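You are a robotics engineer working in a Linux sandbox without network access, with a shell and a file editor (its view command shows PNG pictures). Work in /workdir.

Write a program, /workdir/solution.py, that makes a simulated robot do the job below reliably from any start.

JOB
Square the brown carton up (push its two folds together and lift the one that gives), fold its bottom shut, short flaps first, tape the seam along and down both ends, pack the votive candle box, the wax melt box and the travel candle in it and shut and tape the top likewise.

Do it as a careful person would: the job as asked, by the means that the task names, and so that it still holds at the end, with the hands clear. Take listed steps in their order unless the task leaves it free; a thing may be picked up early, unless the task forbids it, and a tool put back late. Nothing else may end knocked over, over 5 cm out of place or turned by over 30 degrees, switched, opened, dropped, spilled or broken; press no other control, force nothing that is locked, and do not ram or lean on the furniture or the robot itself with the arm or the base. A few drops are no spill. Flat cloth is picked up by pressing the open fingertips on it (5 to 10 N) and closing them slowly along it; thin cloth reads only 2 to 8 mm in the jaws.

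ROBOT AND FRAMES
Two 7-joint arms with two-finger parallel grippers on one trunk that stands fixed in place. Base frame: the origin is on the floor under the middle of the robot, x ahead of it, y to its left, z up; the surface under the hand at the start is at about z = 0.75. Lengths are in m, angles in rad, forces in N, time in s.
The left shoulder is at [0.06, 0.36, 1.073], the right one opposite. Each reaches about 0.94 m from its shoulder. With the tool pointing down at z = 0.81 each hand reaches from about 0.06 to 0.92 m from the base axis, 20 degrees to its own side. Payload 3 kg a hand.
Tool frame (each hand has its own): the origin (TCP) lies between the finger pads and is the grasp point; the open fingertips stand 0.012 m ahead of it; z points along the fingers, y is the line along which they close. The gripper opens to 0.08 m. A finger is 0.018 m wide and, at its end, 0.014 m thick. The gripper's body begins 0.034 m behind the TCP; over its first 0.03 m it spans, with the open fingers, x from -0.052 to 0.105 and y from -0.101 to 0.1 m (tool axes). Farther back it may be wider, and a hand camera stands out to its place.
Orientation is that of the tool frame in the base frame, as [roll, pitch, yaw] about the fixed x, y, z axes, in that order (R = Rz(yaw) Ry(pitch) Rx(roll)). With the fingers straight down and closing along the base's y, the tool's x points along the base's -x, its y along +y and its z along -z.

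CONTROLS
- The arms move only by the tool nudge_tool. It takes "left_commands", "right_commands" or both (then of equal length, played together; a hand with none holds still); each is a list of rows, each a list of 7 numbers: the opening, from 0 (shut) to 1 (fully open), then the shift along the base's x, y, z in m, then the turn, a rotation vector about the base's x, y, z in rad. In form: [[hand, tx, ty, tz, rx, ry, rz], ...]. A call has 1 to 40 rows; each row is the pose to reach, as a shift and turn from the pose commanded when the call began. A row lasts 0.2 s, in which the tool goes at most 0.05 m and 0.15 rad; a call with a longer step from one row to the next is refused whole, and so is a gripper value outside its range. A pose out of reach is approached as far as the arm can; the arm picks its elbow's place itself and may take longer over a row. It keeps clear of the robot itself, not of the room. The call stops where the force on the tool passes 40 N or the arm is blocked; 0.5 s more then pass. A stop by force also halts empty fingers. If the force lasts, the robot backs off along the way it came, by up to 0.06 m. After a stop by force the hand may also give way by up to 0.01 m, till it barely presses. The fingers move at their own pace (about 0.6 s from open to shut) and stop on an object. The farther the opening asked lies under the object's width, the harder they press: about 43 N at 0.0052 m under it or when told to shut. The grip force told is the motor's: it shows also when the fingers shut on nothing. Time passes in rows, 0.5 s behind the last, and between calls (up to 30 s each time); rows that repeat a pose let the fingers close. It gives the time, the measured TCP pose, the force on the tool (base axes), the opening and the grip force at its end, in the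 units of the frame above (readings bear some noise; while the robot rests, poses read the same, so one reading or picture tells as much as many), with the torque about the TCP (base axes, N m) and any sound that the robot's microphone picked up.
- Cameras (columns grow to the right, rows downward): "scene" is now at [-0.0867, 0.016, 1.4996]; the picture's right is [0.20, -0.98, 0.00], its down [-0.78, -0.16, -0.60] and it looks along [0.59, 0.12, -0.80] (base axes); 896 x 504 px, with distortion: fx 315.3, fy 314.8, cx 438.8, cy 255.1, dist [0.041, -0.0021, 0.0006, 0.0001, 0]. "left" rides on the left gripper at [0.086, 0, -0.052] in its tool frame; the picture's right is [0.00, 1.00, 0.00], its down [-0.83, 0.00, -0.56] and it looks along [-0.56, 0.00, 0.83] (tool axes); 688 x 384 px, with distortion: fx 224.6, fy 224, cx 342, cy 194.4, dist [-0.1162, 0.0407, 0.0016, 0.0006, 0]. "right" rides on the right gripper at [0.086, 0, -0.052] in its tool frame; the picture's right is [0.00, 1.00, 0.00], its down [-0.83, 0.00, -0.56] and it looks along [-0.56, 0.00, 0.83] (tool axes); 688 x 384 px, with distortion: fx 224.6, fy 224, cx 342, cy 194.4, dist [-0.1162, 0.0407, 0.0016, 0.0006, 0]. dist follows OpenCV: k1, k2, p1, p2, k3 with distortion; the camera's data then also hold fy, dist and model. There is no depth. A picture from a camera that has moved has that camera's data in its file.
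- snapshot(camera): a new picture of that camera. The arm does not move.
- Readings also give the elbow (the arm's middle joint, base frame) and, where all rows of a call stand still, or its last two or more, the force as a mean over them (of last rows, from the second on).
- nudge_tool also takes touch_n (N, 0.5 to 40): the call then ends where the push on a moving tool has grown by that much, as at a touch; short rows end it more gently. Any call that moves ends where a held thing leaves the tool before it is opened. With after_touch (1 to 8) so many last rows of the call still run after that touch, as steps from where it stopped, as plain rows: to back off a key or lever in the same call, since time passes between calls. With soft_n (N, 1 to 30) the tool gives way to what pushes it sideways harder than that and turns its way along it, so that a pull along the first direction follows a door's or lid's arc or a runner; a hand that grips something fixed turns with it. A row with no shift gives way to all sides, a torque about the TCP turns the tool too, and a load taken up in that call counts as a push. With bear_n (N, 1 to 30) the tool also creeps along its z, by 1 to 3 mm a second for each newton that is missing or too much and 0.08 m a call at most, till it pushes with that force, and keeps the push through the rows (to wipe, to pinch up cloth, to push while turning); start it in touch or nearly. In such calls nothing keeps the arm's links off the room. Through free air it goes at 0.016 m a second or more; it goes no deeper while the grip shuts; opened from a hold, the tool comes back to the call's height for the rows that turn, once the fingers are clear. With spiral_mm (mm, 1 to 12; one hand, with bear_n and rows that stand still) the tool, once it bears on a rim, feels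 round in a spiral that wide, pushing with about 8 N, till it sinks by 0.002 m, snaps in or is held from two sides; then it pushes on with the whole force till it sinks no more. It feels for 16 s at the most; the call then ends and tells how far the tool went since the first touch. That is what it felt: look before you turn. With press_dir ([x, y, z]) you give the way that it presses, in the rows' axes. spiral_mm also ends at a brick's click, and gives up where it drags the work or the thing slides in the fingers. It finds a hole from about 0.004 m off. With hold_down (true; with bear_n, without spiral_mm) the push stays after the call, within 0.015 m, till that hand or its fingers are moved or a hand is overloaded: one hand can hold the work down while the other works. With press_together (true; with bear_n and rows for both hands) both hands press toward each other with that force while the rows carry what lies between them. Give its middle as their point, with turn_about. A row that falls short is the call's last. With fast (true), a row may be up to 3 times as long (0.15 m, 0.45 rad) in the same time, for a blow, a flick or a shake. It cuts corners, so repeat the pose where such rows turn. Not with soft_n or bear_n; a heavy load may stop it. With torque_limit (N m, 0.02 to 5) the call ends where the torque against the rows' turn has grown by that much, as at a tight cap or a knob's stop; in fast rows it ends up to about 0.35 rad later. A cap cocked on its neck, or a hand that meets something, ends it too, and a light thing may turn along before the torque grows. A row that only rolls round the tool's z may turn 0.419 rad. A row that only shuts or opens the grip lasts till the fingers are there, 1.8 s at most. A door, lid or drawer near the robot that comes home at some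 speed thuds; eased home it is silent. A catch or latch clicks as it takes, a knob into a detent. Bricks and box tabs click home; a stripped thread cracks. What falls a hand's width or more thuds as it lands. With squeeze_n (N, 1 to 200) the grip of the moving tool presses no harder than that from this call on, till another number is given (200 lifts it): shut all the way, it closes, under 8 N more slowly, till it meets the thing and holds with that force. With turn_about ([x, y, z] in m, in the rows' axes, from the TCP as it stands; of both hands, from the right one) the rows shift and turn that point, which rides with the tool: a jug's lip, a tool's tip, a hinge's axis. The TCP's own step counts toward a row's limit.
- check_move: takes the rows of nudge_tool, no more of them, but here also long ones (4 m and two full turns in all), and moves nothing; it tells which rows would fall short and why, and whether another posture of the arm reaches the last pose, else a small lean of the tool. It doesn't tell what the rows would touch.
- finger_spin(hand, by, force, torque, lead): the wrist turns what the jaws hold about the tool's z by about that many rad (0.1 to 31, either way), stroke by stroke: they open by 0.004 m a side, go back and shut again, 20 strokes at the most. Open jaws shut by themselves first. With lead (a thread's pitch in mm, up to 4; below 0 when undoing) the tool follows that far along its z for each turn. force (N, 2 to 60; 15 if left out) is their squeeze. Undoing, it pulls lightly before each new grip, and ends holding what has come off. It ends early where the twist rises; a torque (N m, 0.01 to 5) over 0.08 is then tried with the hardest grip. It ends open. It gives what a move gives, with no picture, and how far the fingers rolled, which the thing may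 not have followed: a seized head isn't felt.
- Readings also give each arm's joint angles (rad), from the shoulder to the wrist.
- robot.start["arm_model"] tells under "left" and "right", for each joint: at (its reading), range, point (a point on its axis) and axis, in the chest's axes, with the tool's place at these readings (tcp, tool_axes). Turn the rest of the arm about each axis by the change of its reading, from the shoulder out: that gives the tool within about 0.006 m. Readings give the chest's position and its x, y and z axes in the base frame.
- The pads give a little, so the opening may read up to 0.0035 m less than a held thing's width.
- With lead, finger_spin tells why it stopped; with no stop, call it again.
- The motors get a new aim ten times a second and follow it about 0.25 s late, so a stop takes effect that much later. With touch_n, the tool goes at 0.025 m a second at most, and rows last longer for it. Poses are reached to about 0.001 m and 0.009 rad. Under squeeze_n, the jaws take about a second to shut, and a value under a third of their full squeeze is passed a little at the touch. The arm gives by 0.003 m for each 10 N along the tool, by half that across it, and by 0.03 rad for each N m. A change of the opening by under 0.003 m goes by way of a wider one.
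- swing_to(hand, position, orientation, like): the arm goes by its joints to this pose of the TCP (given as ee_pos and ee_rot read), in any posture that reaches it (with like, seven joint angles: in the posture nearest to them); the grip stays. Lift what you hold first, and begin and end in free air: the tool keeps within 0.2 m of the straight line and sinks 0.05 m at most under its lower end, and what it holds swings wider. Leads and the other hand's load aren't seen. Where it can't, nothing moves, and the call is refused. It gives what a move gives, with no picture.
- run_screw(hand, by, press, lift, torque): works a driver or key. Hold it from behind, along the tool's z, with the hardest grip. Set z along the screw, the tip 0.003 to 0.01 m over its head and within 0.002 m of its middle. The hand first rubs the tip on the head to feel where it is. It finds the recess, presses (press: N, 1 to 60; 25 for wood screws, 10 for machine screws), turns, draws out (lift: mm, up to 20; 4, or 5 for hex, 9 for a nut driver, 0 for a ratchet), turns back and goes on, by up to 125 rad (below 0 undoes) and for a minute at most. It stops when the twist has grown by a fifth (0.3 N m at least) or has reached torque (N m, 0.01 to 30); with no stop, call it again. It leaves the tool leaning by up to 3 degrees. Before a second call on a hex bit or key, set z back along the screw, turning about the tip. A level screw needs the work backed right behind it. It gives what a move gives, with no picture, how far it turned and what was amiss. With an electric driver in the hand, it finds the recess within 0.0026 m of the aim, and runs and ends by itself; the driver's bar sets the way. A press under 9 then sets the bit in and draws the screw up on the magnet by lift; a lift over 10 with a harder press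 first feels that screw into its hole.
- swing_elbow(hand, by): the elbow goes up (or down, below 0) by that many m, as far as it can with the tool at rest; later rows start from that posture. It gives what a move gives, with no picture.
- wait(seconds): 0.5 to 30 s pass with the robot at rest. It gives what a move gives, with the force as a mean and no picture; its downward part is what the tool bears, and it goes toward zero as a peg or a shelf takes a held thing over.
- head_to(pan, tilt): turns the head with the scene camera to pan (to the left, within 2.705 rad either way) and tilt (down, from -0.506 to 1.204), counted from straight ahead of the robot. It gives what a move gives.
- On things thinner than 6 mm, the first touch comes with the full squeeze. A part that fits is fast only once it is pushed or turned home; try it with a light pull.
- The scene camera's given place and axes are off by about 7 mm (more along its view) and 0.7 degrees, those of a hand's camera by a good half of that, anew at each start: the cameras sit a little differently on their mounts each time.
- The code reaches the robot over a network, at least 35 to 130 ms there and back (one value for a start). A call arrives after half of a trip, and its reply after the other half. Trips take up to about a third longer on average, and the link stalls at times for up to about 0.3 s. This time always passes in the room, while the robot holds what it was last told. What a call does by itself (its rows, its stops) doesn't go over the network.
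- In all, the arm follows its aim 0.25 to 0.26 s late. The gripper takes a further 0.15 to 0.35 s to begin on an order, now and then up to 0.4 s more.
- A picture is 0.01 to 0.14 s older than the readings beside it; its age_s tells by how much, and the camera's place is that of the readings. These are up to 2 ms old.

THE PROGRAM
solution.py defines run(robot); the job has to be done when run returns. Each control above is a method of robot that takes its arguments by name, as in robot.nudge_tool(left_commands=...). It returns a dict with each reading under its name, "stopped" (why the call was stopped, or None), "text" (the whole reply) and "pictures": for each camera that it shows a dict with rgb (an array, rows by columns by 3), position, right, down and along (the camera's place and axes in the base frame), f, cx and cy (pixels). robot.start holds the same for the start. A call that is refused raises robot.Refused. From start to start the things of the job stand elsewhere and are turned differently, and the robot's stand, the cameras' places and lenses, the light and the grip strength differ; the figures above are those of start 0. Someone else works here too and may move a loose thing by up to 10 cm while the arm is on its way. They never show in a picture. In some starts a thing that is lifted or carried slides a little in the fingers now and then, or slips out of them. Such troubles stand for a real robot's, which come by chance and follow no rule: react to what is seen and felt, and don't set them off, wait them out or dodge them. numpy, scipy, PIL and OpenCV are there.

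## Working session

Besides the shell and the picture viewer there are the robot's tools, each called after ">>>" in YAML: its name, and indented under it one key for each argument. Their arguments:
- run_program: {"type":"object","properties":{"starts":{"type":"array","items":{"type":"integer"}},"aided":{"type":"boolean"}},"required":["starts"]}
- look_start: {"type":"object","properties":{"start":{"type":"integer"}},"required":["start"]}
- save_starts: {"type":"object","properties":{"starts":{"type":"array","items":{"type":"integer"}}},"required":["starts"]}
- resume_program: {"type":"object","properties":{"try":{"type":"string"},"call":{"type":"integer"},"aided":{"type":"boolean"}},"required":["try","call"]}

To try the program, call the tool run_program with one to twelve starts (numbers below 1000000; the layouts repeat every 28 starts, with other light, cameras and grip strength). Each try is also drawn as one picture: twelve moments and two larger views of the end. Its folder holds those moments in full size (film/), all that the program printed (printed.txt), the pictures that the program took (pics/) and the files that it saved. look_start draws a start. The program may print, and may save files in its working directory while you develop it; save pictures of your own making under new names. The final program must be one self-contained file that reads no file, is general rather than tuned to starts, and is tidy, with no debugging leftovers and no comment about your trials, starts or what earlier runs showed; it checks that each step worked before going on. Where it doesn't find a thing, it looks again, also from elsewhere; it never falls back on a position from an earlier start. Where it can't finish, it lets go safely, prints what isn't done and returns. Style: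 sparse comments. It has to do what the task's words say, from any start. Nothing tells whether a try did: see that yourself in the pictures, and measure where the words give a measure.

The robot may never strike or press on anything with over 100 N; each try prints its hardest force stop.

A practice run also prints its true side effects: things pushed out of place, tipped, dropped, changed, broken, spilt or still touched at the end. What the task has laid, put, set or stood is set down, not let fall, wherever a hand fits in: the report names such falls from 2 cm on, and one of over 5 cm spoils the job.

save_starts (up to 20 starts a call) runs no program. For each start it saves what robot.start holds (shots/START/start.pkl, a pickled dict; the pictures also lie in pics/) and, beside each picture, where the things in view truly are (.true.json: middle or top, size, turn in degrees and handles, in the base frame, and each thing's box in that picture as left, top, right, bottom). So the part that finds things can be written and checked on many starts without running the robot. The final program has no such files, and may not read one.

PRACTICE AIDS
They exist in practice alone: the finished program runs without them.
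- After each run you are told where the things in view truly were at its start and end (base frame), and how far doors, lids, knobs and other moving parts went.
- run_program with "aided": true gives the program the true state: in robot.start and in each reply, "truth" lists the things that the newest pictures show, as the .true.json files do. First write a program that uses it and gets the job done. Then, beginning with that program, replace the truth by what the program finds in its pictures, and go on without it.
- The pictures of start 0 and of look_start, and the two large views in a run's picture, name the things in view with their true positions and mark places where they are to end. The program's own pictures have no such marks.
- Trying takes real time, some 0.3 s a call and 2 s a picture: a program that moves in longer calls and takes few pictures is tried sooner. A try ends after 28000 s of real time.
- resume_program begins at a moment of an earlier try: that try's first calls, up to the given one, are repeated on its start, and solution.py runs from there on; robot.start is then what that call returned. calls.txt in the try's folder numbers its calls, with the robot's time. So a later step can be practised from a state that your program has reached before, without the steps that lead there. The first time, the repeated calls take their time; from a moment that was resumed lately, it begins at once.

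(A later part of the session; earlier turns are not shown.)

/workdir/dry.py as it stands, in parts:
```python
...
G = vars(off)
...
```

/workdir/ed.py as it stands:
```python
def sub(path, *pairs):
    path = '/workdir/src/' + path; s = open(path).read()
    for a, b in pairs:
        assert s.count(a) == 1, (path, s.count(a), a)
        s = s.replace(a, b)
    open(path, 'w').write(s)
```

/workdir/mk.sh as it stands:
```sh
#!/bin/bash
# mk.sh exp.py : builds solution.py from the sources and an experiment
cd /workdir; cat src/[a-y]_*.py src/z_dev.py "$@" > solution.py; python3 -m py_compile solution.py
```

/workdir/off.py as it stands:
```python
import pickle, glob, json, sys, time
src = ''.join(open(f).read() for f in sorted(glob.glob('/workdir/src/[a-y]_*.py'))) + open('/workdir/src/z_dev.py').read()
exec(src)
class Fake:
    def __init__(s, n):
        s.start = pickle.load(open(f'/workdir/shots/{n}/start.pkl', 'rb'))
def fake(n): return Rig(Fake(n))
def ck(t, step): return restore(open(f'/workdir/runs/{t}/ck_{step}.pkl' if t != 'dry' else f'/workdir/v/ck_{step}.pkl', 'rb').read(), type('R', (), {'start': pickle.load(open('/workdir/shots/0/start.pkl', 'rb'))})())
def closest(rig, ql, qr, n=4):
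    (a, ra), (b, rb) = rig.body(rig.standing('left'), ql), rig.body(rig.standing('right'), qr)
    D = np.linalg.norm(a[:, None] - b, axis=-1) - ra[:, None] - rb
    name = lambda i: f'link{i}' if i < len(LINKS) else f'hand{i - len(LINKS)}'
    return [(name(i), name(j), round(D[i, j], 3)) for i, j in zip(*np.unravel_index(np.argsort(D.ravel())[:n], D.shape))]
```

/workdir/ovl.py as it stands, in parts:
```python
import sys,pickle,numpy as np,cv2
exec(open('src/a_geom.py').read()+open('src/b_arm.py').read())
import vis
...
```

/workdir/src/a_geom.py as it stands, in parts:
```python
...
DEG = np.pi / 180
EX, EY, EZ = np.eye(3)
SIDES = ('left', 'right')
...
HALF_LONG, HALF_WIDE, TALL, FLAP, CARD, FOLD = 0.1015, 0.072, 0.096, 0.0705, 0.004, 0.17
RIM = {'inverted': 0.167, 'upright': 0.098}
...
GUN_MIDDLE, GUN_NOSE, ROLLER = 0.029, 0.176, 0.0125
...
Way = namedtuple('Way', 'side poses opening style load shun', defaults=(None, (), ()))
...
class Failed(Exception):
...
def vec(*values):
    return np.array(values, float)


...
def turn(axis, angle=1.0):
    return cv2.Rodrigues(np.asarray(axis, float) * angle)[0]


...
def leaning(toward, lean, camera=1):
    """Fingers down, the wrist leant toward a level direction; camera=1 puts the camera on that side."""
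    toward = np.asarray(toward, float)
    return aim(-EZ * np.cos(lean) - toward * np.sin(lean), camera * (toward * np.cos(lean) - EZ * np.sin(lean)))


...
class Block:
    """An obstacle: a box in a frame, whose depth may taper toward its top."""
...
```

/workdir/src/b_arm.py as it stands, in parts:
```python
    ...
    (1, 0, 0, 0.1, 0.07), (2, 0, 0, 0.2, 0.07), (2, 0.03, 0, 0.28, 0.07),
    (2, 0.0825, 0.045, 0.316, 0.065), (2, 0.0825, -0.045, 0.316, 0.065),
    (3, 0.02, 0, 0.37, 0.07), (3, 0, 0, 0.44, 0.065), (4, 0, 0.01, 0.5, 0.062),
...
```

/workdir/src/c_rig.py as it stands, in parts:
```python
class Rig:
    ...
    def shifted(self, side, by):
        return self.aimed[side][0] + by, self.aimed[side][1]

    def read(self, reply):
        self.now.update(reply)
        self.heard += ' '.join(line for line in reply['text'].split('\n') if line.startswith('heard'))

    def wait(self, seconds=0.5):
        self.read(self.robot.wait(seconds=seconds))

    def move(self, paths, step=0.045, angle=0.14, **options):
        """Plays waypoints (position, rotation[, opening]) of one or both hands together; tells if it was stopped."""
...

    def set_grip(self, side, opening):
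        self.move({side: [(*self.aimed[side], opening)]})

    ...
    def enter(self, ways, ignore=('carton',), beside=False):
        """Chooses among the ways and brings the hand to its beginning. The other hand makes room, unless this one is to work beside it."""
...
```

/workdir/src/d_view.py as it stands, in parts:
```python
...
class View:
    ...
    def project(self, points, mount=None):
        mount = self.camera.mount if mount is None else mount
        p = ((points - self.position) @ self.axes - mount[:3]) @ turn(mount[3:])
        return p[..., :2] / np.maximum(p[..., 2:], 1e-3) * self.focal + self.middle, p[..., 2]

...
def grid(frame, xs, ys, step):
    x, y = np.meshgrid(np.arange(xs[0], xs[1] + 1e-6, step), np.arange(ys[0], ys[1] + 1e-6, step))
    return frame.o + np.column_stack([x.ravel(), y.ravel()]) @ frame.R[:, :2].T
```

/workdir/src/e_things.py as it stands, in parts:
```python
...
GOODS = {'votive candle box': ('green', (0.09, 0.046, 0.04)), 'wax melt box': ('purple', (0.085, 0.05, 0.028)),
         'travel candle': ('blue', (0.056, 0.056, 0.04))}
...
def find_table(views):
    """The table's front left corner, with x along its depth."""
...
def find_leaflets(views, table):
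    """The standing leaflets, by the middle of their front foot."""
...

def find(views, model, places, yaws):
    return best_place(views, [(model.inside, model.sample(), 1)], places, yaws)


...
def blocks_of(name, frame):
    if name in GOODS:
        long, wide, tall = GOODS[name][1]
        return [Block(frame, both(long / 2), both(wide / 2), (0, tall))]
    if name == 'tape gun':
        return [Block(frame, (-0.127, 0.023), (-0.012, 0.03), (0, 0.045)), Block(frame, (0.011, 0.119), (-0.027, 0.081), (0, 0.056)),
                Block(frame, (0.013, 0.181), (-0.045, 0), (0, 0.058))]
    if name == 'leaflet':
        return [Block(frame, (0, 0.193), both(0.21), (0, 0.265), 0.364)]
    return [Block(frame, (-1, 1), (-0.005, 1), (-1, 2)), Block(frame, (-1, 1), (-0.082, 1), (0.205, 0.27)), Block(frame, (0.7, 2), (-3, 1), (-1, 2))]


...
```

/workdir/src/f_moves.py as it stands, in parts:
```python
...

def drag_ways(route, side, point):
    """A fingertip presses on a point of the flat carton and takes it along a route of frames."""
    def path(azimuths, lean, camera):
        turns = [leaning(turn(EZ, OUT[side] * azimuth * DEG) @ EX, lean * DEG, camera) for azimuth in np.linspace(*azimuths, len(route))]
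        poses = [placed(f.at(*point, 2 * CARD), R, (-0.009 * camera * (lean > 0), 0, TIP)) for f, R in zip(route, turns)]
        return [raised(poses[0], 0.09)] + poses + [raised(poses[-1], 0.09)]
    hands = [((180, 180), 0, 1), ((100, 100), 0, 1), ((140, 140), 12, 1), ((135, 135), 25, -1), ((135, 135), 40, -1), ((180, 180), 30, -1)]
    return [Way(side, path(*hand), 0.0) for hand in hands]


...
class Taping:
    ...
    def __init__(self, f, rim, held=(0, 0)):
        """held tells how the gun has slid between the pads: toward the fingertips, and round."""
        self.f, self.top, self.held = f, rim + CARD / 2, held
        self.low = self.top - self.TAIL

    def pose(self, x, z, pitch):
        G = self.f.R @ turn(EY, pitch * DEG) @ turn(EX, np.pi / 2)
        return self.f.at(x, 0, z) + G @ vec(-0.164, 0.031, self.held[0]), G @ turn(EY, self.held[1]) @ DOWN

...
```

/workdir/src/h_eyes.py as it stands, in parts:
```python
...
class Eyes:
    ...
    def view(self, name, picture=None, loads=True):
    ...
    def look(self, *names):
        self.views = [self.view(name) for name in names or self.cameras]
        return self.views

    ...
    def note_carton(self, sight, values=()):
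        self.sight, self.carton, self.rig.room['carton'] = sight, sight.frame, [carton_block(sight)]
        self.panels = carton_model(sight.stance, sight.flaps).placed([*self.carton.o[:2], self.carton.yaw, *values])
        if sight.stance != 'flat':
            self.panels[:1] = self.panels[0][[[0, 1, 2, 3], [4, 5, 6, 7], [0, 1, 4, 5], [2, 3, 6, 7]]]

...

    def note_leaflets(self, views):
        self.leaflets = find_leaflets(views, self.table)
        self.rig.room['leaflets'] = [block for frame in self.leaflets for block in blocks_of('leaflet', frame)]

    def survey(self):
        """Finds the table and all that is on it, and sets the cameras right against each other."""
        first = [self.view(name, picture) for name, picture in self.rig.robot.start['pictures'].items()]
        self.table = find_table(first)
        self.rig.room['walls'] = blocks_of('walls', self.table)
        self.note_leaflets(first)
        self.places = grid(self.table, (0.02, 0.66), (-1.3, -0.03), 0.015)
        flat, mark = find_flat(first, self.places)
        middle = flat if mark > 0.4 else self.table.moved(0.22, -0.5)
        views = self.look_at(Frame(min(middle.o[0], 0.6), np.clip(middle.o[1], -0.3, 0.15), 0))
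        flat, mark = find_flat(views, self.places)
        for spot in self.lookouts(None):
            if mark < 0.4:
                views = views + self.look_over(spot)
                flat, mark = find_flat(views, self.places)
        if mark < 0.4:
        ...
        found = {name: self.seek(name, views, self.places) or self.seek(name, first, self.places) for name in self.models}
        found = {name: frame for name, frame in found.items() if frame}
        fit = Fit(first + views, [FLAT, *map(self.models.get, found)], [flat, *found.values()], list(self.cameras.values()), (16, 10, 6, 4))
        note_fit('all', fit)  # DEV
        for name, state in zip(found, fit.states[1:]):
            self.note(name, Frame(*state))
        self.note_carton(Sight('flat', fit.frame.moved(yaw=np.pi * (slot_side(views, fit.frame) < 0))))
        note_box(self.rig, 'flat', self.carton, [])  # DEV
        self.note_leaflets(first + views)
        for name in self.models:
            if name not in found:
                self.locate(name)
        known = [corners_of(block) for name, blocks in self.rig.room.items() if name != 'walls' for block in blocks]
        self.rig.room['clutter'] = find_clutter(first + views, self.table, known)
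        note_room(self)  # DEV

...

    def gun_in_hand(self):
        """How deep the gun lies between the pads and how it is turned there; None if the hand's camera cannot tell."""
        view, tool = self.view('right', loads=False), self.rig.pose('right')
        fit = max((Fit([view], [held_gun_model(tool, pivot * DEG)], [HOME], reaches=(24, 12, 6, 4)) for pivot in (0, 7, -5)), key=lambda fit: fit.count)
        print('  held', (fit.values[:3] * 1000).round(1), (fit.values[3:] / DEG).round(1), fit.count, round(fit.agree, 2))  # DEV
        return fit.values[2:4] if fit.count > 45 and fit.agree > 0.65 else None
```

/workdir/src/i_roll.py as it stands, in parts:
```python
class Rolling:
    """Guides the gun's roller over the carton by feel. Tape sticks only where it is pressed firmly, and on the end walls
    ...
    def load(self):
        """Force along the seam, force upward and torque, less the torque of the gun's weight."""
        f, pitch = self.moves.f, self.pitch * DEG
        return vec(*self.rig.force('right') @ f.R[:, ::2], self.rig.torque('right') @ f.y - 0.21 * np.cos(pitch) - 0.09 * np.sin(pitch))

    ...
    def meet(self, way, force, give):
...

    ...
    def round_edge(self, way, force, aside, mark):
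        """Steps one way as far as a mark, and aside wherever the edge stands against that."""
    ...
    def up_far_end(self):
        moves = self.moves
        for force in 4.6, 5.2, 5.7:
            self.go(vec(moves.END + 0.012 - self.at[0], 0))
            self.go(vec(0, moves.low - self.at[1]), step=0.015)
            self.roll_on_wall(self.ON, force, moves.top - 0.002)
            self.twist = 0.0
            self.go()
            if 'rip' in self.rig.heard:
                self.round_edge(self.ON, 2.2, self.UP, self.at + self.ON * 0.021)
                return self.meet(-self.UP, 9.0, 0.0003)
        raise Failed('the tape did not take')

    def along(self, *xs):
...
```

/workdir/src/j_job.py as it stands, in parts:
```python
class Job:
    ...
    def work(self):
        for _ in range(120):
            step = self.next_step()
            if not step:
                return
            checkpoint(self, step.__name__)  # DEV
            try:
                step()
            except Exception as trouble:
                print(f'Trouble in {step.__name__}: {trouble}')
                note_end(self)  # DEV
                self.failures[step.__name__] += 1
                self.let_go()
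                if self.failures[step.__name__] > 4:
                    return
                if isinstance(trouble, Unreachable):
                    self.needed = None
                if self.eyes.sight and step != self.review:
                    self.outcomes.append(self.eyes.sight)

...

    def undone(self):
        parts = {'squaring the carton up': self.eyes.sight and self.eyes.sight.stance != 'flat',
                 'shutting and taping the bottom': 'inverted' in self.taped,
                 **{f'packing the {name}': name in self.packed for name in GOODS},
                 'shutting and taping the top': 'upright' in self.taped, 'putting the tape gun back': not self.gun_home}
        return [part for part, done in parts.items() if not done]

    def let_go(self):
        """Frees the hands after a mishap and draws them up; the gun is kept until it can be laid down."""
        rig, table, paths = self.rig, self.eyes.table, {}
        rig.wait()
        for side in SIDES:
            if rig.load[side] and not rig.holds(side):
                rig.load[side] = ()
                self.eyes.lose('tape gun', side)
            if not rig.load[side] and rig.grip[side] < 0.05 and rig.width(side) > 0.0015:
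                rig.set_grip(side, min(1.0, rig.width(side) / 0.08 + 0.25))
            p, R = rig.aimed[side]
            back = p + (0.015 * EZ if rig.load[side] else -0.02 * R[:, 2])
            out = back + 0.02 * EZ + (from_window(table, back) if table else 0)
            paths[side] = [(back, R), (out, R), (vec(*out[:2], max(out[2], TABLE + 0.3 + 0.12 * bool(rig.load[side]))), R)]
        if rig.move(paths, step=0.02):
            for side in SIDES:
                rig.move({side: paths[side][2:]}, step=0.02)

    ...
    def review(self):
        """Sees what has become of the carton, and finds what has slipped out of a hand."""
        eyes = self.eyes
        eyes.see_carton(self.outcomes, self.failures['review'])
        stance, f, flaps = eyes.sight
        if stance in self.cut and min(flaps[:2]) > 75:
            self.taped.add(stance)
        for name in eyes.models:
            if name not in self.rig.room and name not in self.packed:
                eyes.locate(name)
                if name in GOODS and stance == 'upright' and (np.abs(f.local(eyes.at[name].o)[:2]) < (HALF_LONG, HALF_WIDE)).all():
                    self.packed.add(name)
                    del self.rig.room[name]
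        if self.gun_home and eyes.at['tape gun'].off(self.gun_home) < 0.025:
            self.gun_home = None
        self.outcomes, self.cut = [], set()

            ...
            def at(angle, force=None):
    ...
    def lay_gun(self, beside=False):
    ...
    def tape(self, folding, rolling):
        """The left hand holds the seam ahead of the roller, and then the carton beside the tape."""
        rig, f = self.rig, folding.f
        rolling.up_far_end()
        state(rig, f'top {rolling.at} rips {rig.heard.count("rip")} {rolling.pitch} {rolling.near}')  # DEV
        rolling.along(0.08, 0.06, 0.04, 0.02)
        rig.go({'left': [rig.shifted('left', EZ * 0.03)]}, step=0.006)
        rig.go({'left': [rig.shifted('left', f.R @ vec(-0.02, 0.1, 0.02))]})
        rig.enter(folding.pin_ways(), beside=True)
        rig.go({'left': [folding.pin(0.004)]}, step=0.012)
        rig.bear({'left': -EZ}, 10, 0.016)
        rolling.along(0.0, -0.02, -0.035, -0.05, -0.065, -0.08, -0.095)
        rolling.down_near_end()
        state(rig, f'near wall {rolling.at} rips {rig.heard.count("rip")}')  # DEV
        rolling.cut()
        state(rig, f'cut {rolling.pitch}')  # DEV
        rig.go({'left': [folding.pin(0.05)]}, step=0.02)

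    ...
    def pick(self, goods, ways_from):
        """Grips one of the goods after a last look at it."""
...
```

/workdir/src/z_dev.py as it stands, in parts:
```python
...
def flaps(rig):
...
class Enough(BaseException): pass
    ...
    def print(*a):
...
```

View /workdir/v/a.png

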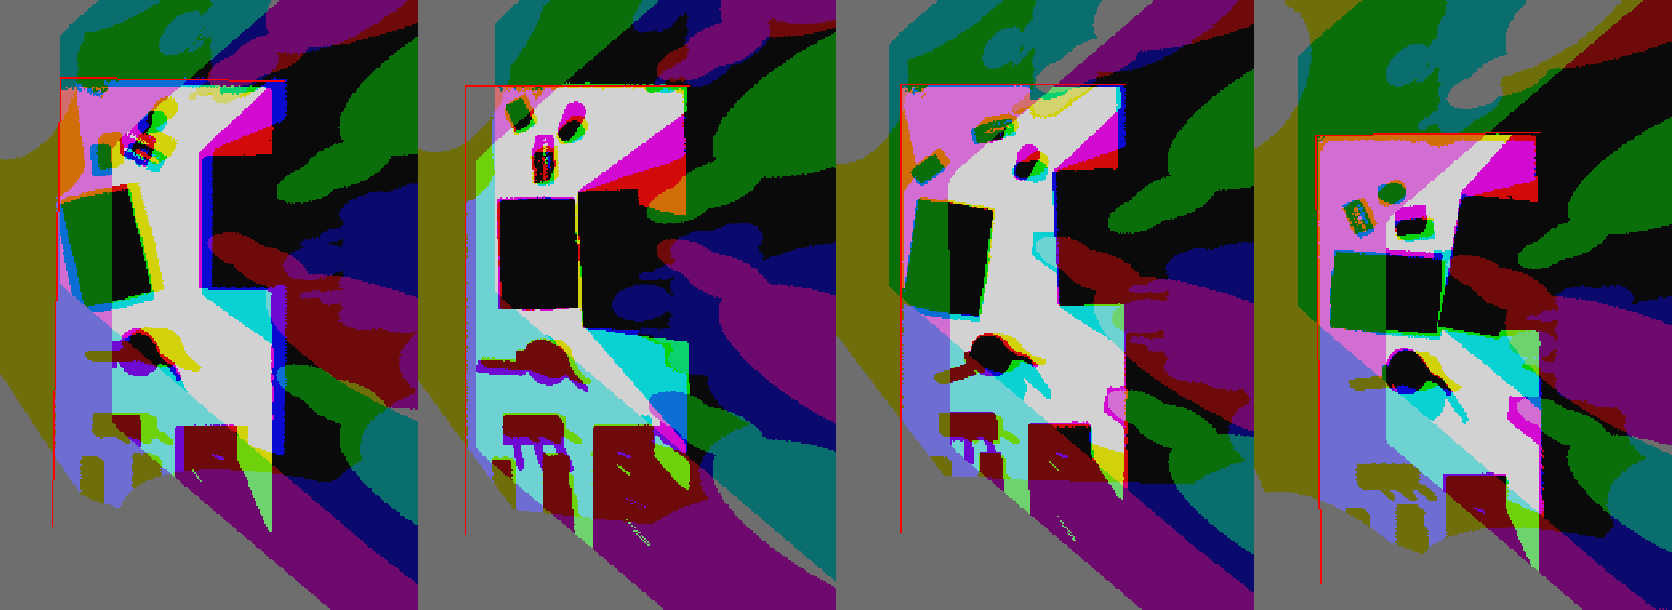

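```bash
cd /workdir && python - <<'E'
from ed import sub
sub('b_arm.py', ('(2, 0.0825, 0.045, 0.316, 0.065), (2, 0.0825, -0.045, 0.316, 0.065)', '(2, 0.0825, 0.055, 0.316, 0.078), (2, 0.0825, -0.055, 0.316, 0.078)'))
sub('e_things.py', ('''    return [Block(frame, (-1, 1), (-0.005, 1), (-1, 2)), Block(frame, (-1, 1), (-0.082, 1), (0.205, 0.27)), Block(frame, (0.7, 2), (-3, 1), (-1, 2))]''',
'''    window = [Block(frame, (-1, 0.4), (-0.082, 1), (0.205, 0.27)), Block(frame, (-1, 0.4), (-0.04, 1), (0.27, 2))]
    return [Block(frame, (-1, 1), (-0.005, 1), (-1, 2)), Block(frame, (0.7, 2), (-3, 1), (-1, 2))] + window'''.replace('(-1, 0.4), (-0.082', '(-1, 1), (-0.082')))
sub('h_eyes.py', ('''    def note_leaflets(self, views):
        self.leaflets = find_leaflets(views, self.table)
''', '''    def note_table(self, views):
        self.table = find_table(views)
        self.places = grid(self.table, (0.02, 0.66), (-1.3, -0.03), 0.015)
        self.leaflets = find_leaflets(views, self.table)
        self.rig.room['walls'] = blocks_of('walls', self.table)
'''), ('''        self.table = find_table(first)
        self.rig.room['walls'] = blocks_of('walls', self.table)
        self.note_leaflets(first)
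        self.places = grid(self.table, (0.02, 0.66), (-1.3, -0.03), 0.015)
''', '''        self.note_table(first)
'''), ('self.note_leaflets(first + views)', 'self.note_table(first + views)'),
('''    def gun_in_hand(self):''', '''    def see_tape(self):
        """Tells if tape lies along the seam and down both ends, as far as the hands can look."""
        f, top = self.carton, RIM[self.sight.stance] + CARD / 2
        seam = [tape_shade(self.views, f, x, top) for x in np.linspace(-0.09, 0.09, 7)]
        tails = []
        for end in 1, -1:
            with suppress(Unreachable):
                views = self.look(self.rig.enter(end_look_ways(f, top, end), ()).side)
                tails += [tape_shade(views, f, end * (HALF_LONG + CARD / 2), top - down) for down in (0.015, 0.03)]
                print('  tail', np.round([tape_shade(views, f, end * (HALF_LONG + CARD / 2), top - down) for down in np.arange(0.01, 0.08, 0.005)], 1))  # DEV
        print('  tape', np.round(seam, 2), np.round(tails, 2))  # DEV
        return min(seam + tails) > 0.2

    def gun_in_hand(self):'''))
sub('e_things.py', ('''def find(views, model, places, yaws):''', '''def tape_shade(views, frame, x, z):
    """How much more orange the middle of the carton is than its sides, at a place along the seam."""
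    def orange(view, ys):
        return np.median(view.pick(view.tone, view.project(np.array([frame.at(x, y, z) for y in ys]))[0]) @ (1, -1, 0))
    return max(min(orange(view, side * vec(0.003, 0.006, 0.009)) - orange(view, side * vec(0.042, 0.05, 0.058)) for side in (1, -1)) for view in views)


def find(views, model, places, yaws):'''))
sub('f_moves.py', ('''def drag_ways(route, side, point):''', '''def end_look_ways(f, top, end):
    return [Way(side, [(f.at(end * x, 0, top + z), leaning(turn(EZ, by * DEG) @ f.x * end, 0))], 1.0)
            for x, z in ((0.13, 0.07), (0.11, 0.12)) for by in (0, 30, -30, 60, -60) for side in SIDES[::-1]]


def drag_ways(route, side, point):'''),
('self.f, self.top, self.held = f, rim + CARD / 2, held', 'self.f, self.top, self.held, self.reach = f, rim + CARD / 2, held, 0.168'),
('G @ vec(-0.164, 0.031, self.held[0])', 'G @ vec(-self.reach, 0.031, self.held[0])'))
sub('i_roll.py', ('''                return self.meet(-self.UP, 9.0, 0.0003)
        raise Failed('the tape did not take')
''', '''                return self.onto_top()
        raise Failed('the tape did not take')

    def onto_top(self):
        """Where the roller meets the top tells how far the gun has slid out of the hand."""
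        self.round_edge(self.ON, 2.2, self.UP, self.at + self.ON * 0.021)
        self.meet(-self.UP, 9.0, 0.0003)
        slid = self.at[1] + 0.0025 - self.moves.top - ROLLER
        self.moves.reach += slid
        self.at += slid * vec(np.cos(self.pitch * DEG), -np.sin(self.pitch * DEG))
'''), ('''                self.round_edge(self.ON, 2.2, self.UP, self.at + self.ON * 0.021)
                return''', '''                return'''))
sub('j_job.py', ('''        if stance in self.cut and min(flaps[:2]) > 75:
            self.taped.add(stance)
''', '''        if stance in self.cut and min(flaps[:2]) > 75:
            if eyes.see_tape():
                self.taped.add(stance)
            else:
                print('The tape does not run along the seam and down both ends.')
                self.failures[stance] += 1
                if self.failures[stance] > 2:
                    self.taped.add(stance)
'''),
('''                if self.failures[step.__name__] > 4:
                    return
''', '''                if self.failures[step.__name__] > 4:
                    return self.give_up()
'''),
('''    def undone(self):
        parts = {'squaring the carton up': self.eyes.sight and self.eyes.sight.stance != 'flat',
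                 'shutting and taping the bottom': 'inverted' in self.taped,
                 **{f'packing the {name}': name in self.packed for name in GOODS},
                 'shutting and taping the top': 'upright' in self.taped, 'putting''', '''    def give_up(self):
        rig = self.rig
        if rig.load['right']:
            with suppress(Failed):
                self.lay_gun()
        if rig.load['right']:
            rig.move({'right': [rig.shifted('right', -0.5 * EZ)]}, step=0.02, touch_n=3)
            rig.set_grip('right', 0.7)
            self.let_go()

    def undone(self):
        sealed = [stance for stance in self.taped if self.failures[stance] < 3]
        parts = {'squaring the carton up': self.eyes.sight and self.eyes.sight.stance != 'flat',
                 'shutting and taping the bottom': 'inverted' in sealed,
                 **{f'packing the {name}': name in self.packed for name in GOODS},
                 'shutting and taping the top': 'upright' in sealed, 'putting'''),
('''        rig, table, paths = self.rig, self.eyes.table, {}
        rig.wait()
''', '''        rig, table, paths = self.rig, self.eyes.table, {}
        rig.free_elbows()
        rig.wait()
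'''),
("{rolling.pitch} {rolling.near}')", "{rolling.pitch} {rolling.near} reach {rolling.moves.reach:.4f}')"))
sub('c_rig.py', ('''    def set_grip(self, side, opening):''', '''    def free_elbows(self):
        for side in SIDES:
            if f'{side} forearm leant' in self.now['text']:
                with suppress(self.robot.Refused):
                    self.read(self.robot.swing_elbow(hand=side, by=0.04))

    def set_grip(self, side, opening):'''))
E
cat dry.py stubs.py dryall.sh; cat src/g_site.py
```

```text
"""The whole job on the kinematic stand-in, with vision and forces stubbed: finds planning faults."""
import off, sim, io, contextlib, os
from sim import *
from t4 import scene
G = vars(off)
def dry(n):
    rig, table, flat, at = scene(n); job = Job(rig.robot); job.rig = rig; rig.robot = K = Kin(rig); job.eyes = eyes = Eyes(rig)
    at['tape gun'] = at['tape gun'].moved(0.007); rig.room['tape gun'] = blocks_of('tape gun', at['tape gun'])
    eyes.table, eyes.at = table, at; eyes.note_carton(Sight('flat', flat))
    eyes.survey = lambda: eyes.look_at(Frame(min(flat.o[0], 0.6), np.clip(flat.o[1], -0.3, 0.15), 0))
    eyes.look = lambda *a: []
    eyes.locate = lambda *a, **k: 0.0
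    eyes.check_carton = lambda *a: None
    eyes.gun_in_hand = lambda: np.zeros(4)
    eyes.view = lambda side: type('V', (), {'shows': lambda s, c, p: np.ones(len(p))})()
    def see_carton(guesses, misses=0):
        rig.room['carton'] = [carton_block(g) for g in guesses]; eyes.look_at(guesses[0].frame); eyes.note_carton(guesses[0], [0, *np.multiply(guesses[0].flaps, DEG)] * (guesses[0].stance != 'flat'))
    eyes.see_carton = see_carton
    exec(open('stubs.py').read(), G, locals())
    times = []
    def checkpoint(job, name): K.log.append(f' {name}:'); print('==', name); times.append((name, time.time()))
    def note_end(job):
        import traceback; print('  FAILED', *[f'{f.name}:{f.lineno}' for f in traceback.extract_tb(sys.exc_info()[2])][1:])
        if not os.path.exists(f'/workdir/v/ck_{n}.pkl'):
            fr = G['_freeze'](job, {})
            for o in (fr['rig'], fr['eyes']): [o.pop(k) for k, v in list(o.items()) if callable(v)]
            pickle.dump((0, fr), open(f'/workdir/v/ck_{n}.pkl', 'wb'))
    if os.path.exists(f'/workdir/v/ck_{n}.pkl'): os.remove(f'/workdir/v/ck_{n}.pkl')
    G.update(checkpoint=checkpoint, note_end=note_end); out = io.StringIO()
    with contextlib.redirect_stdout(out): job.work()
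    for l in out.getvalue().split('\n'):
        if l.startswith('=='): name = l[3:]
        if l.startswith(('  ', 'site', 'flat', 'park', 'Trouble')) and 'share' not in l: print(f'   {name}', l[:150])
    print('   undone', job.undone(), 'swings', ''.join(K.log).count('S'), [(a[0], round(b[1] - a[1])) for a, b in zip(times, times[1:]) if b[1] - a[1] > 25])
    return job
if __name__ == '__main__':
    for n in map(int, sys.argv[1:]):
        t = time.time(); print('layout', n, flush=True); dry(n); print(f'   {time.time() - t:.0f}s', flush=True)
def _stubs(job):
    rig, eyes = job.rig, job.eyes
    import sys
    def caller(k=2): return sys._getframe(k)
    def width(side):
        f = caller()
        if f.f_code.co_name == 'pick': return f.f_locals['goods'].wide
        return {'take_gun': 0.022, 'carry': 0.003, 'holds': 0.022}.get(f.f_code.co_name, rig.now[side + '_grip_width'])
    rig.width = width
    def force(side):
        f = caller(); f = f.f_back if f.f_code.co_name == '<listcomp>' else f
        return OUT[side] * 8 * f.f_locals['f'].y if f.f_code.co_name == 'tip' else EZ * 10 * (f.f_code.co_name == 'shut_longs')
    rig.force = force
    def bear(ways, force, most, give=0, rest=0):
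        by = {'square': 0.003, 'tape': 0.004}.get(caller().f_code.co_name, 0.005)
        rig.go({s: [rig.shifted(s, w * by)] for s, w in ways.items()}); return dict.fromkeys(ways, by)
    rig.bear = bear
    read = rig.read
    def hearing(reply): read(reply); rig.heard += ' rip snap'
    rig.read = hearing
_stubs(job)
#!/bin/bash
cd /workdir; printf '%s\n' "$@" | OMP_NUM_THREADS=1 xargs -P2 -I{} sh -c 'python3 dry.py {} > v/dry_{}.txt 2>&1'
for n in "$@"; do grep -v "plan site\|square flat" v/dry_$n.txt | cut -c1-170 | tr -s ' '; done


STANDING = np.array([(0.105 * np.cos(a), 0.105 * np.sin(a), TABLE + z, 0.028) for a in np.arange(20) * np.pi / 10 for z in (0.03, 0.1)]
                    + lattice(both(0.04), both(0.04), [TABLE + 0.03], 0.04))
LYING = np.array(lattice(np.linspace(-0.1085, 0.1085, 12), np.linspace(-0.16, 0.16, 17), [TABLE + 0.005], 0.01))


def swept(ways):
    return np.vstack([hand_balls(way.poses, finger_balls(way.opening), *way.load) for way in ways])


def thinned(balls):
    balls = balls[balls[:, 2] - balls[:, 3] < TABLE + 0.28]
    balls = balls[np.argsort(balls[:, 2] - balls[:, 3])]
    return balls[np.unique(np.round(balls / [0.02, 0.02, 0.03, 0.01]), axis=0, return_index=True)[1]]


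def carried(balls, frames):
    """Balls given about HOME, moved to each of the frames."""
    return np.vstack([np.column_stack([f.o + HOME.local(balls[:, :3]) @ f.R.T, balls[:, 3]]) for f in frames])


def gaps_at(balls, frames, blocks):
    """The clearance of balls given about HOME, if it is under 0.01, at each of the frames."""
    origins, turns, gaps = np.array([f.o for f in frames]), np.array([f.R.T for f in frames]), np.full(len(frames), 0.01)
    for block in blocks:
        low = balls[balls[:, 2] - balls[:, 3] - TABLE < block.middle[2] + block.half[2] + 0.01]
        near = block.distance(origins + EZ * block.middle[2]) < np.hypot(*low[:, :2].T).max(initial=0) + 0.07
        at = origins[near, None] + HOME.local(low[:, :3]) @ turns[near]
        gaps[near] = np.minimum(gaps[near], (block.distance(at) - low[:, 3]).min(1, initial=1))
    return gaps


def route_through(*frames):
    route = [frames[0]]
    for a, b in zip(frames, frames[1:]):
        n = int(max(np.linalg.norm(b.o - a.o) / 0.015, abs(wrap(b.yaw - a.yaw)) / 0.08)) + 1
        route += [a.toward(b, (k + 1) / n) for k in range(n)]
    return route


def strokes_of(route):
    count = int(abs(wrap(route[-1].yaw - route[0].yaw)) / (50 * DEG)) + 1
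    cuts = np.linspace(0, len(route) - 1, count + 1).round().astype(int)
    return [route[a:b + 1] for a, b in zip(cuts, cuts[1:])]


def hands_apart(*poses):
    a, b = (hand_balls([pose]) for pose in poses)
    return (np.linalg.norm(a[:, None, :3] - b[:, :3], axis=-1) - a[:, 3:] - b[:, 3]).min()


class Planner:
    """Finds places for the carton where both arms can work on it, and tells which goods are in the way there."""

    def __init__(self, rig, table):
        self.rig, self.table = rig, table
        self.ignore = ('carton', *GOODS)

    def fixed(self):
        return [block for name, blocks in self.rig.room.items() if name not in self.ignore for block in blocks]

    def inside(self, point):
        return self.table.local(point)[..., 0]

    def hindering(self, balls):
        return [name for name in GOODS if clearance(balls, self.rig.room.get(name, [])) < 0.003]

    def crowding(self, cloud, frames, moved=()):
        """The cost, at each frame, of what the balls of a cloud would meet."""
        costs = 40 * np.maximum(0, 0.003 - gaps_at(cloud, frames, self.fixed()))
        return costs + sum(0.25 * (gaps_at(cloud, frames, self.rig.room.get(name, [])) < 0.003) for name in GOODS if name not in moved)

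    def cheapest(self, frames, costs, moves_at, ignore=None):
        """Tries frames in the order of their cost; gives the best one and the ways that were chosen for its moves."""
        spots, best = np.array([[*f.o[:2] / 0.035, f.yaw / (9 * DEG)] for f in frames]), (np.inf, None, None)
        for tried in range(40):
            k = np.argmin(costs)
            if costs[k] > min(best[0] - 0.1, 9):
                break
            worst, chosen, moves = 0.8, [], moves_at(frames[k])
            for ways in moves or []:
                mark, way = self.rig.choose(ways, ignore or self.ignore)
                worst, chosen = min(worst, mark), chosen + [way]
                if worst < 0.05 or costs[k] + 2.5 * (0.8 - worst) > best[0]:
                    break
            else:
                if moves:
                    best = costs[k] + 2.5 * (0.8 - worst), frames[k], chosen
            note_site(frames[k], costs[k], worst, chosen, self.rig)  # DEV
            costs += (np.clip(0.8 - worst, 0.1, 1) if moves else 0.5) * np.exp(-((spots - spots[k]) ** 2).sum(1))
            costs[k] = np.inf
        if best[1] is None:
            raise Unreachable('there is no room on the table')
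        return best[1:]

    def work_site(self):
        places = grid(HOME, (0.36, 0.68), (-0.44, 0.3), 0.015)
        places = places[(self.inside(places) > 0.08) & (self.inside(places) < 0.33)]
        places = places[np.hypot(places[:, 0], np.abs(places[:, 1]) + 0.3) < 0.92]
        frames = [Frame(x, y, yaw * DEG) for x, y, _ in places for yaw in np.interp(y, [-0.35, -0.1], [20, 3]) + np.array([-6, 0, 6])]
        costs = np.array([0.25 * (((f.o[0] - 0.5) / 0.1) ** 2 + (np.clip(f.o[1] - 0.04, -0.2, 1) / 0.15) ** 2)
                          + 10 * max(0, 0.125 - self.inside(f.o)) for f in frames]) + np.tile([0.05, 0, 0.05], len(places))
        moves = closing_moves(HOME) + [Tipping('side', HOME, HOME).ways(side) for side in SIDES]
        cloud = thinned(np.vstack([swept([ways[1 if ways[0].load else 0] for ways in moves]), STANDING]))
        site, chosen = self.cheapest(frames, costs + self.crowding(cloud, frames), closing_moves)
        return site, np.vstack([swept(chosen), carried(STANDING, [site])])

    def turning_site(self, site, moved):
        frames = [site] + [Frame(x, y, site.yaw + yaw * DEG) for x, y, _ in grid(site, both(0.1), both(0.08), 0.02) for yaw in (-10, 0, 10)]
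        frames = [f for f in frames if f is site or self.inside(f.o) > 0.085]
        costs = np.array([0.7 * (f is not site) + 3 * np.linalg.norm(f.o - vec(0.5, site.o[1], TABLE)) + abs(f.yaw - site.yaw) * 0.3 for f in frames])
        cloud = thinned(np.vstack([swept([Tipping('side', HOME, HOME).ways(side)[0] for side in SIDES]), STANDING]))
        f, chosen = self.cheapest(frames, costs + self.crowding(cloud, frames, moved), lambda f: turning_moves(site, f))
        return f, np.vstack([swept(chosen), carried(STANDING, [f, f.toward(site, 0.5)])])

    def drag_route(self, start, end):
        """The shortest route with one bend along which the flat carton meets nothing that has to stay."""
        rim, fixed = LYING[(np.abs(LYING[:, :2]) > [0.1, 0.155]).any(1)], self.fixed()
        least = min(0.004, clearance(carried(rim, [start]), fixed) - 0.002)
        middle = start.toward(end, 0.5)
        bends = [Frame(*p[:2], start.toward(end, share).yaw) for p in grid(middle, both(0.12), both(0.12), 0.02) for share in (0.5, 0.15, 0.85)]
        bends = [bend for bend, gap in zip(bends, gaps_at(rim, bends, fixed)) if gap > least and self.inside(bend.o) > 0.08]
        for bend in sorted(bends, key=lambda b: np.linalg.norm(b.o - middle.o) + 0.03 * abs(wrap(b.yaw - middle.yaw)))[:80]:
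            route = route_through(start, bend, end)
            if gaps_at(rim, route, fixed).min() > least:
                return route

    def drag_hands(self, stroke, ignore):
        """Ways for both hands to press on opposite ends of the flat carton, with their mark."""
        points = [sign * vec(x, y) for x, y in ((0, 0.14), (0.08, 0.135), (-0.08, 0.135), (0.1, 0.09), (-0.1, 0.09)) for sign in (1, -1)]
        across = stroke[len(stroke) // 2].R[1, :2]
        best = -9.0, []
        for point in sorted(points, key=lambda p: -across @ unit(p))[:4]:
            (a, left), (b, right) = (self.rig.choose(drag_ways(stroke, side, point * OUT[side]), ignore, 0.6) for side in SIDES)
            mark = min(a, b, min(hands_apart(p, q) for p, q in zip(left.poses, right.poses)) / 0.03)
            best = (mark, [left, right]) if mark > best[0] or not best[1] else best
            if mark > 0.6:
                break
        return best

    def squaring_site(self, flat, site, moved):
        def moves_at(f):
            squaring = Squaring(f)
            moves = [squaring.ways(side) for side in SIDES] + [Tipping('tube', squaring.tube(), site).ways(side) for side in SIDES]
            if f is flat:
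                return moves
            route = self.drag_route(flat, f)
            return route and moves + [[way] for stroke in strokes_of(route) for way in self.drag_hands(stroke, self.ignore)[1]]

        places = grid(site, both(0.12), both(0.15), 0.015)
        frames = [flat] + [Frame(x, y, yaw * DEG) for x, y, _ in places for yaw in range(-32, 25, 8)]
        frames = [f for f in frames if self.inside(f.o) > 0.08 and self.inside(f.at(0, FOLD)) > -0.04 and abs(wrap(f.yaw)) < 0.7]
        costs = np.array([0.3 * (f is not flat) + np.linalg.norm(f.o - flat.o) + 0.1 * abs(wrap(f.yaw - flat.yaw)) + 0.6 * wrap(f.yaw) ** 2
                          + 2 * np.linalg.norm(f.at(0, 0.03) - site.o) + 6 * max(0, 0.13 - self.inside(f.o)) for f in frames])
        squaring = Squaring(HOME)
        clasps = [way._replace(poses=way.poses[:6]) for side in SIDES for way in Tipping('tube', squaring.tube(), squaring.tube()).ways(side)[:1]]
        cloud = thinned(np.vstack([swept(squaring.ways('left')[:1] + squaring.ways('right') + clasps), LYING]))
        f, chosen = self.cheapest(frames, costs + self.crowding(cloud, frames, moved), moves_at)
        if f is flat:
            return f, swept(chosen)
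        return f, np.vstack([swept(chosen), carried(LYING, self.drag_route(flat, f)[1:])])

    def parking(self, name, start, site, needed, height):
        """A free place for one of the goods, out of the balls that the work needs, from where it can be packed."""
        others = [block for key, blocks in self.rig.room.items() if key != name for block in blocks]
        needed = thinned(needed[needed[:, 2] - needed[:, 3] < TABLE + 0.055])
        places = grid(self.table, (0.05, 0.6), (-1.1, -0.135), 0.02)
        places = places[(np.hypot(places[:, 0] - 0.06, np.abs(places[:, 1]) - 0.36) < 0.76) & (np.linalg.norm(places - start.o, axis=1) < 0.6)]
        turns = {round(wrap(yaw - start.yaw, np.pi), 2) for yaw in (start.yaw, self.table.yaw, self.table.yaw + np.pi / 2)}
        frames = [Frame(*p[:2], start.yaw + by) for p in places for by in (turns if 'box' in name else [0])]
        own = np.array(lattice(np.linspace(-1, 1, 3) * (GOODS[name][1][0] - 0.045) / 2, [0], [TABLE + 0.02], 0.038))
        frames = [f for f, gap in zip(frames, gaps_at(own, frames, others)) if gap > 0.004 and clearance(needed, blocks_of(name, f)) > 0.012]
        if not frames:
            raise Failed(f'there is no free place for the {name}')
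        goods = Carrying(name, self.table)
        hand = thinned(hand_balls([goods.grip(HOME)], finger_balls(1.0)))
        costs = np.array([np.linalg.norm(f.o - start.o) + np.linalg.norm(f.o - site.o) + 0.05 * abs(f.yaw - start.yaw) for f in frames])
        costs += np.minimum(0.5, 30 * (0.01 - gaps_at(hand, frames, others))) * ('box' in name)
        return self.cheapest(frames, costs, lambda f: [goods.packing_ways(f, site), goods.moving_ways(start, f, height)], (name, 'carton'))[0]
```

```bash
cd /workdir && python - <<'E'
s = open('dry.py').read()
s = s.replace("eyes.gun_in_hand = lambda: np.zeros(4)", "eyes.gun_in_hand = lambda: np.zeros(2)\n    eyes.see_shut = lambda g: eyes.note_carton(g[0], [0, *np.multiply(g[0].flaps, DEG)])\n    G['tape_shade'] = lambda *a: 1.0")
s = s.replace("and 'share' not in l", "and not l.startswith(('  packed', '  tail', '  tape'))")
open('dry.py', 'w').write(s)
s = open('stubs.py').read()
s = s.replace("    rig.read = hearing\n", '''    rig.read = hearing
    def felt(self, way):
        q = np.abs(self.at - (0, self.moves.top - 0.5)) - (0.106, 0.5); out = np.maximum(q, 0); d = np.linalg.norm(out)
        n = out * np.sign(self.at) / d; F = n * max(0, ROLLER - d) / (0.0003 + 0.001 * abs(n[0]))
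        return -way @ F + abs(self.twist) * 0.3
    Rolling.felt = felt
''')
open('stubs.py', 'w').write(s)
E
time ./dryall.sh 9 11
```

```text
layout 9
 spread_longs AUDIT 234 apart -0.004 (10, 10)
 pack LOW 255 left 0.25 [ 0.3 2.4 0.2 0.9 1.9 0.7 100. ]
 undone [] swings 27 []
 70s
layout 11
 spread_longs AUDIT 238 apart -0.001 (10, 10)
 pack LOW 271 left 0.39 [ 1.8 1.7 0.3 1.2 2. 1.4 100. ]
 undone [] swings 22 []
 65s
real	1m11.325s
user	2m10.320s
sys	0m4.617s
```

```bash
cd /workdir && ./mk.sh && (./dryall.sh $(seq 0 27) > v/dryall.txt 2>&1 &)
```

```text
(no output)
```

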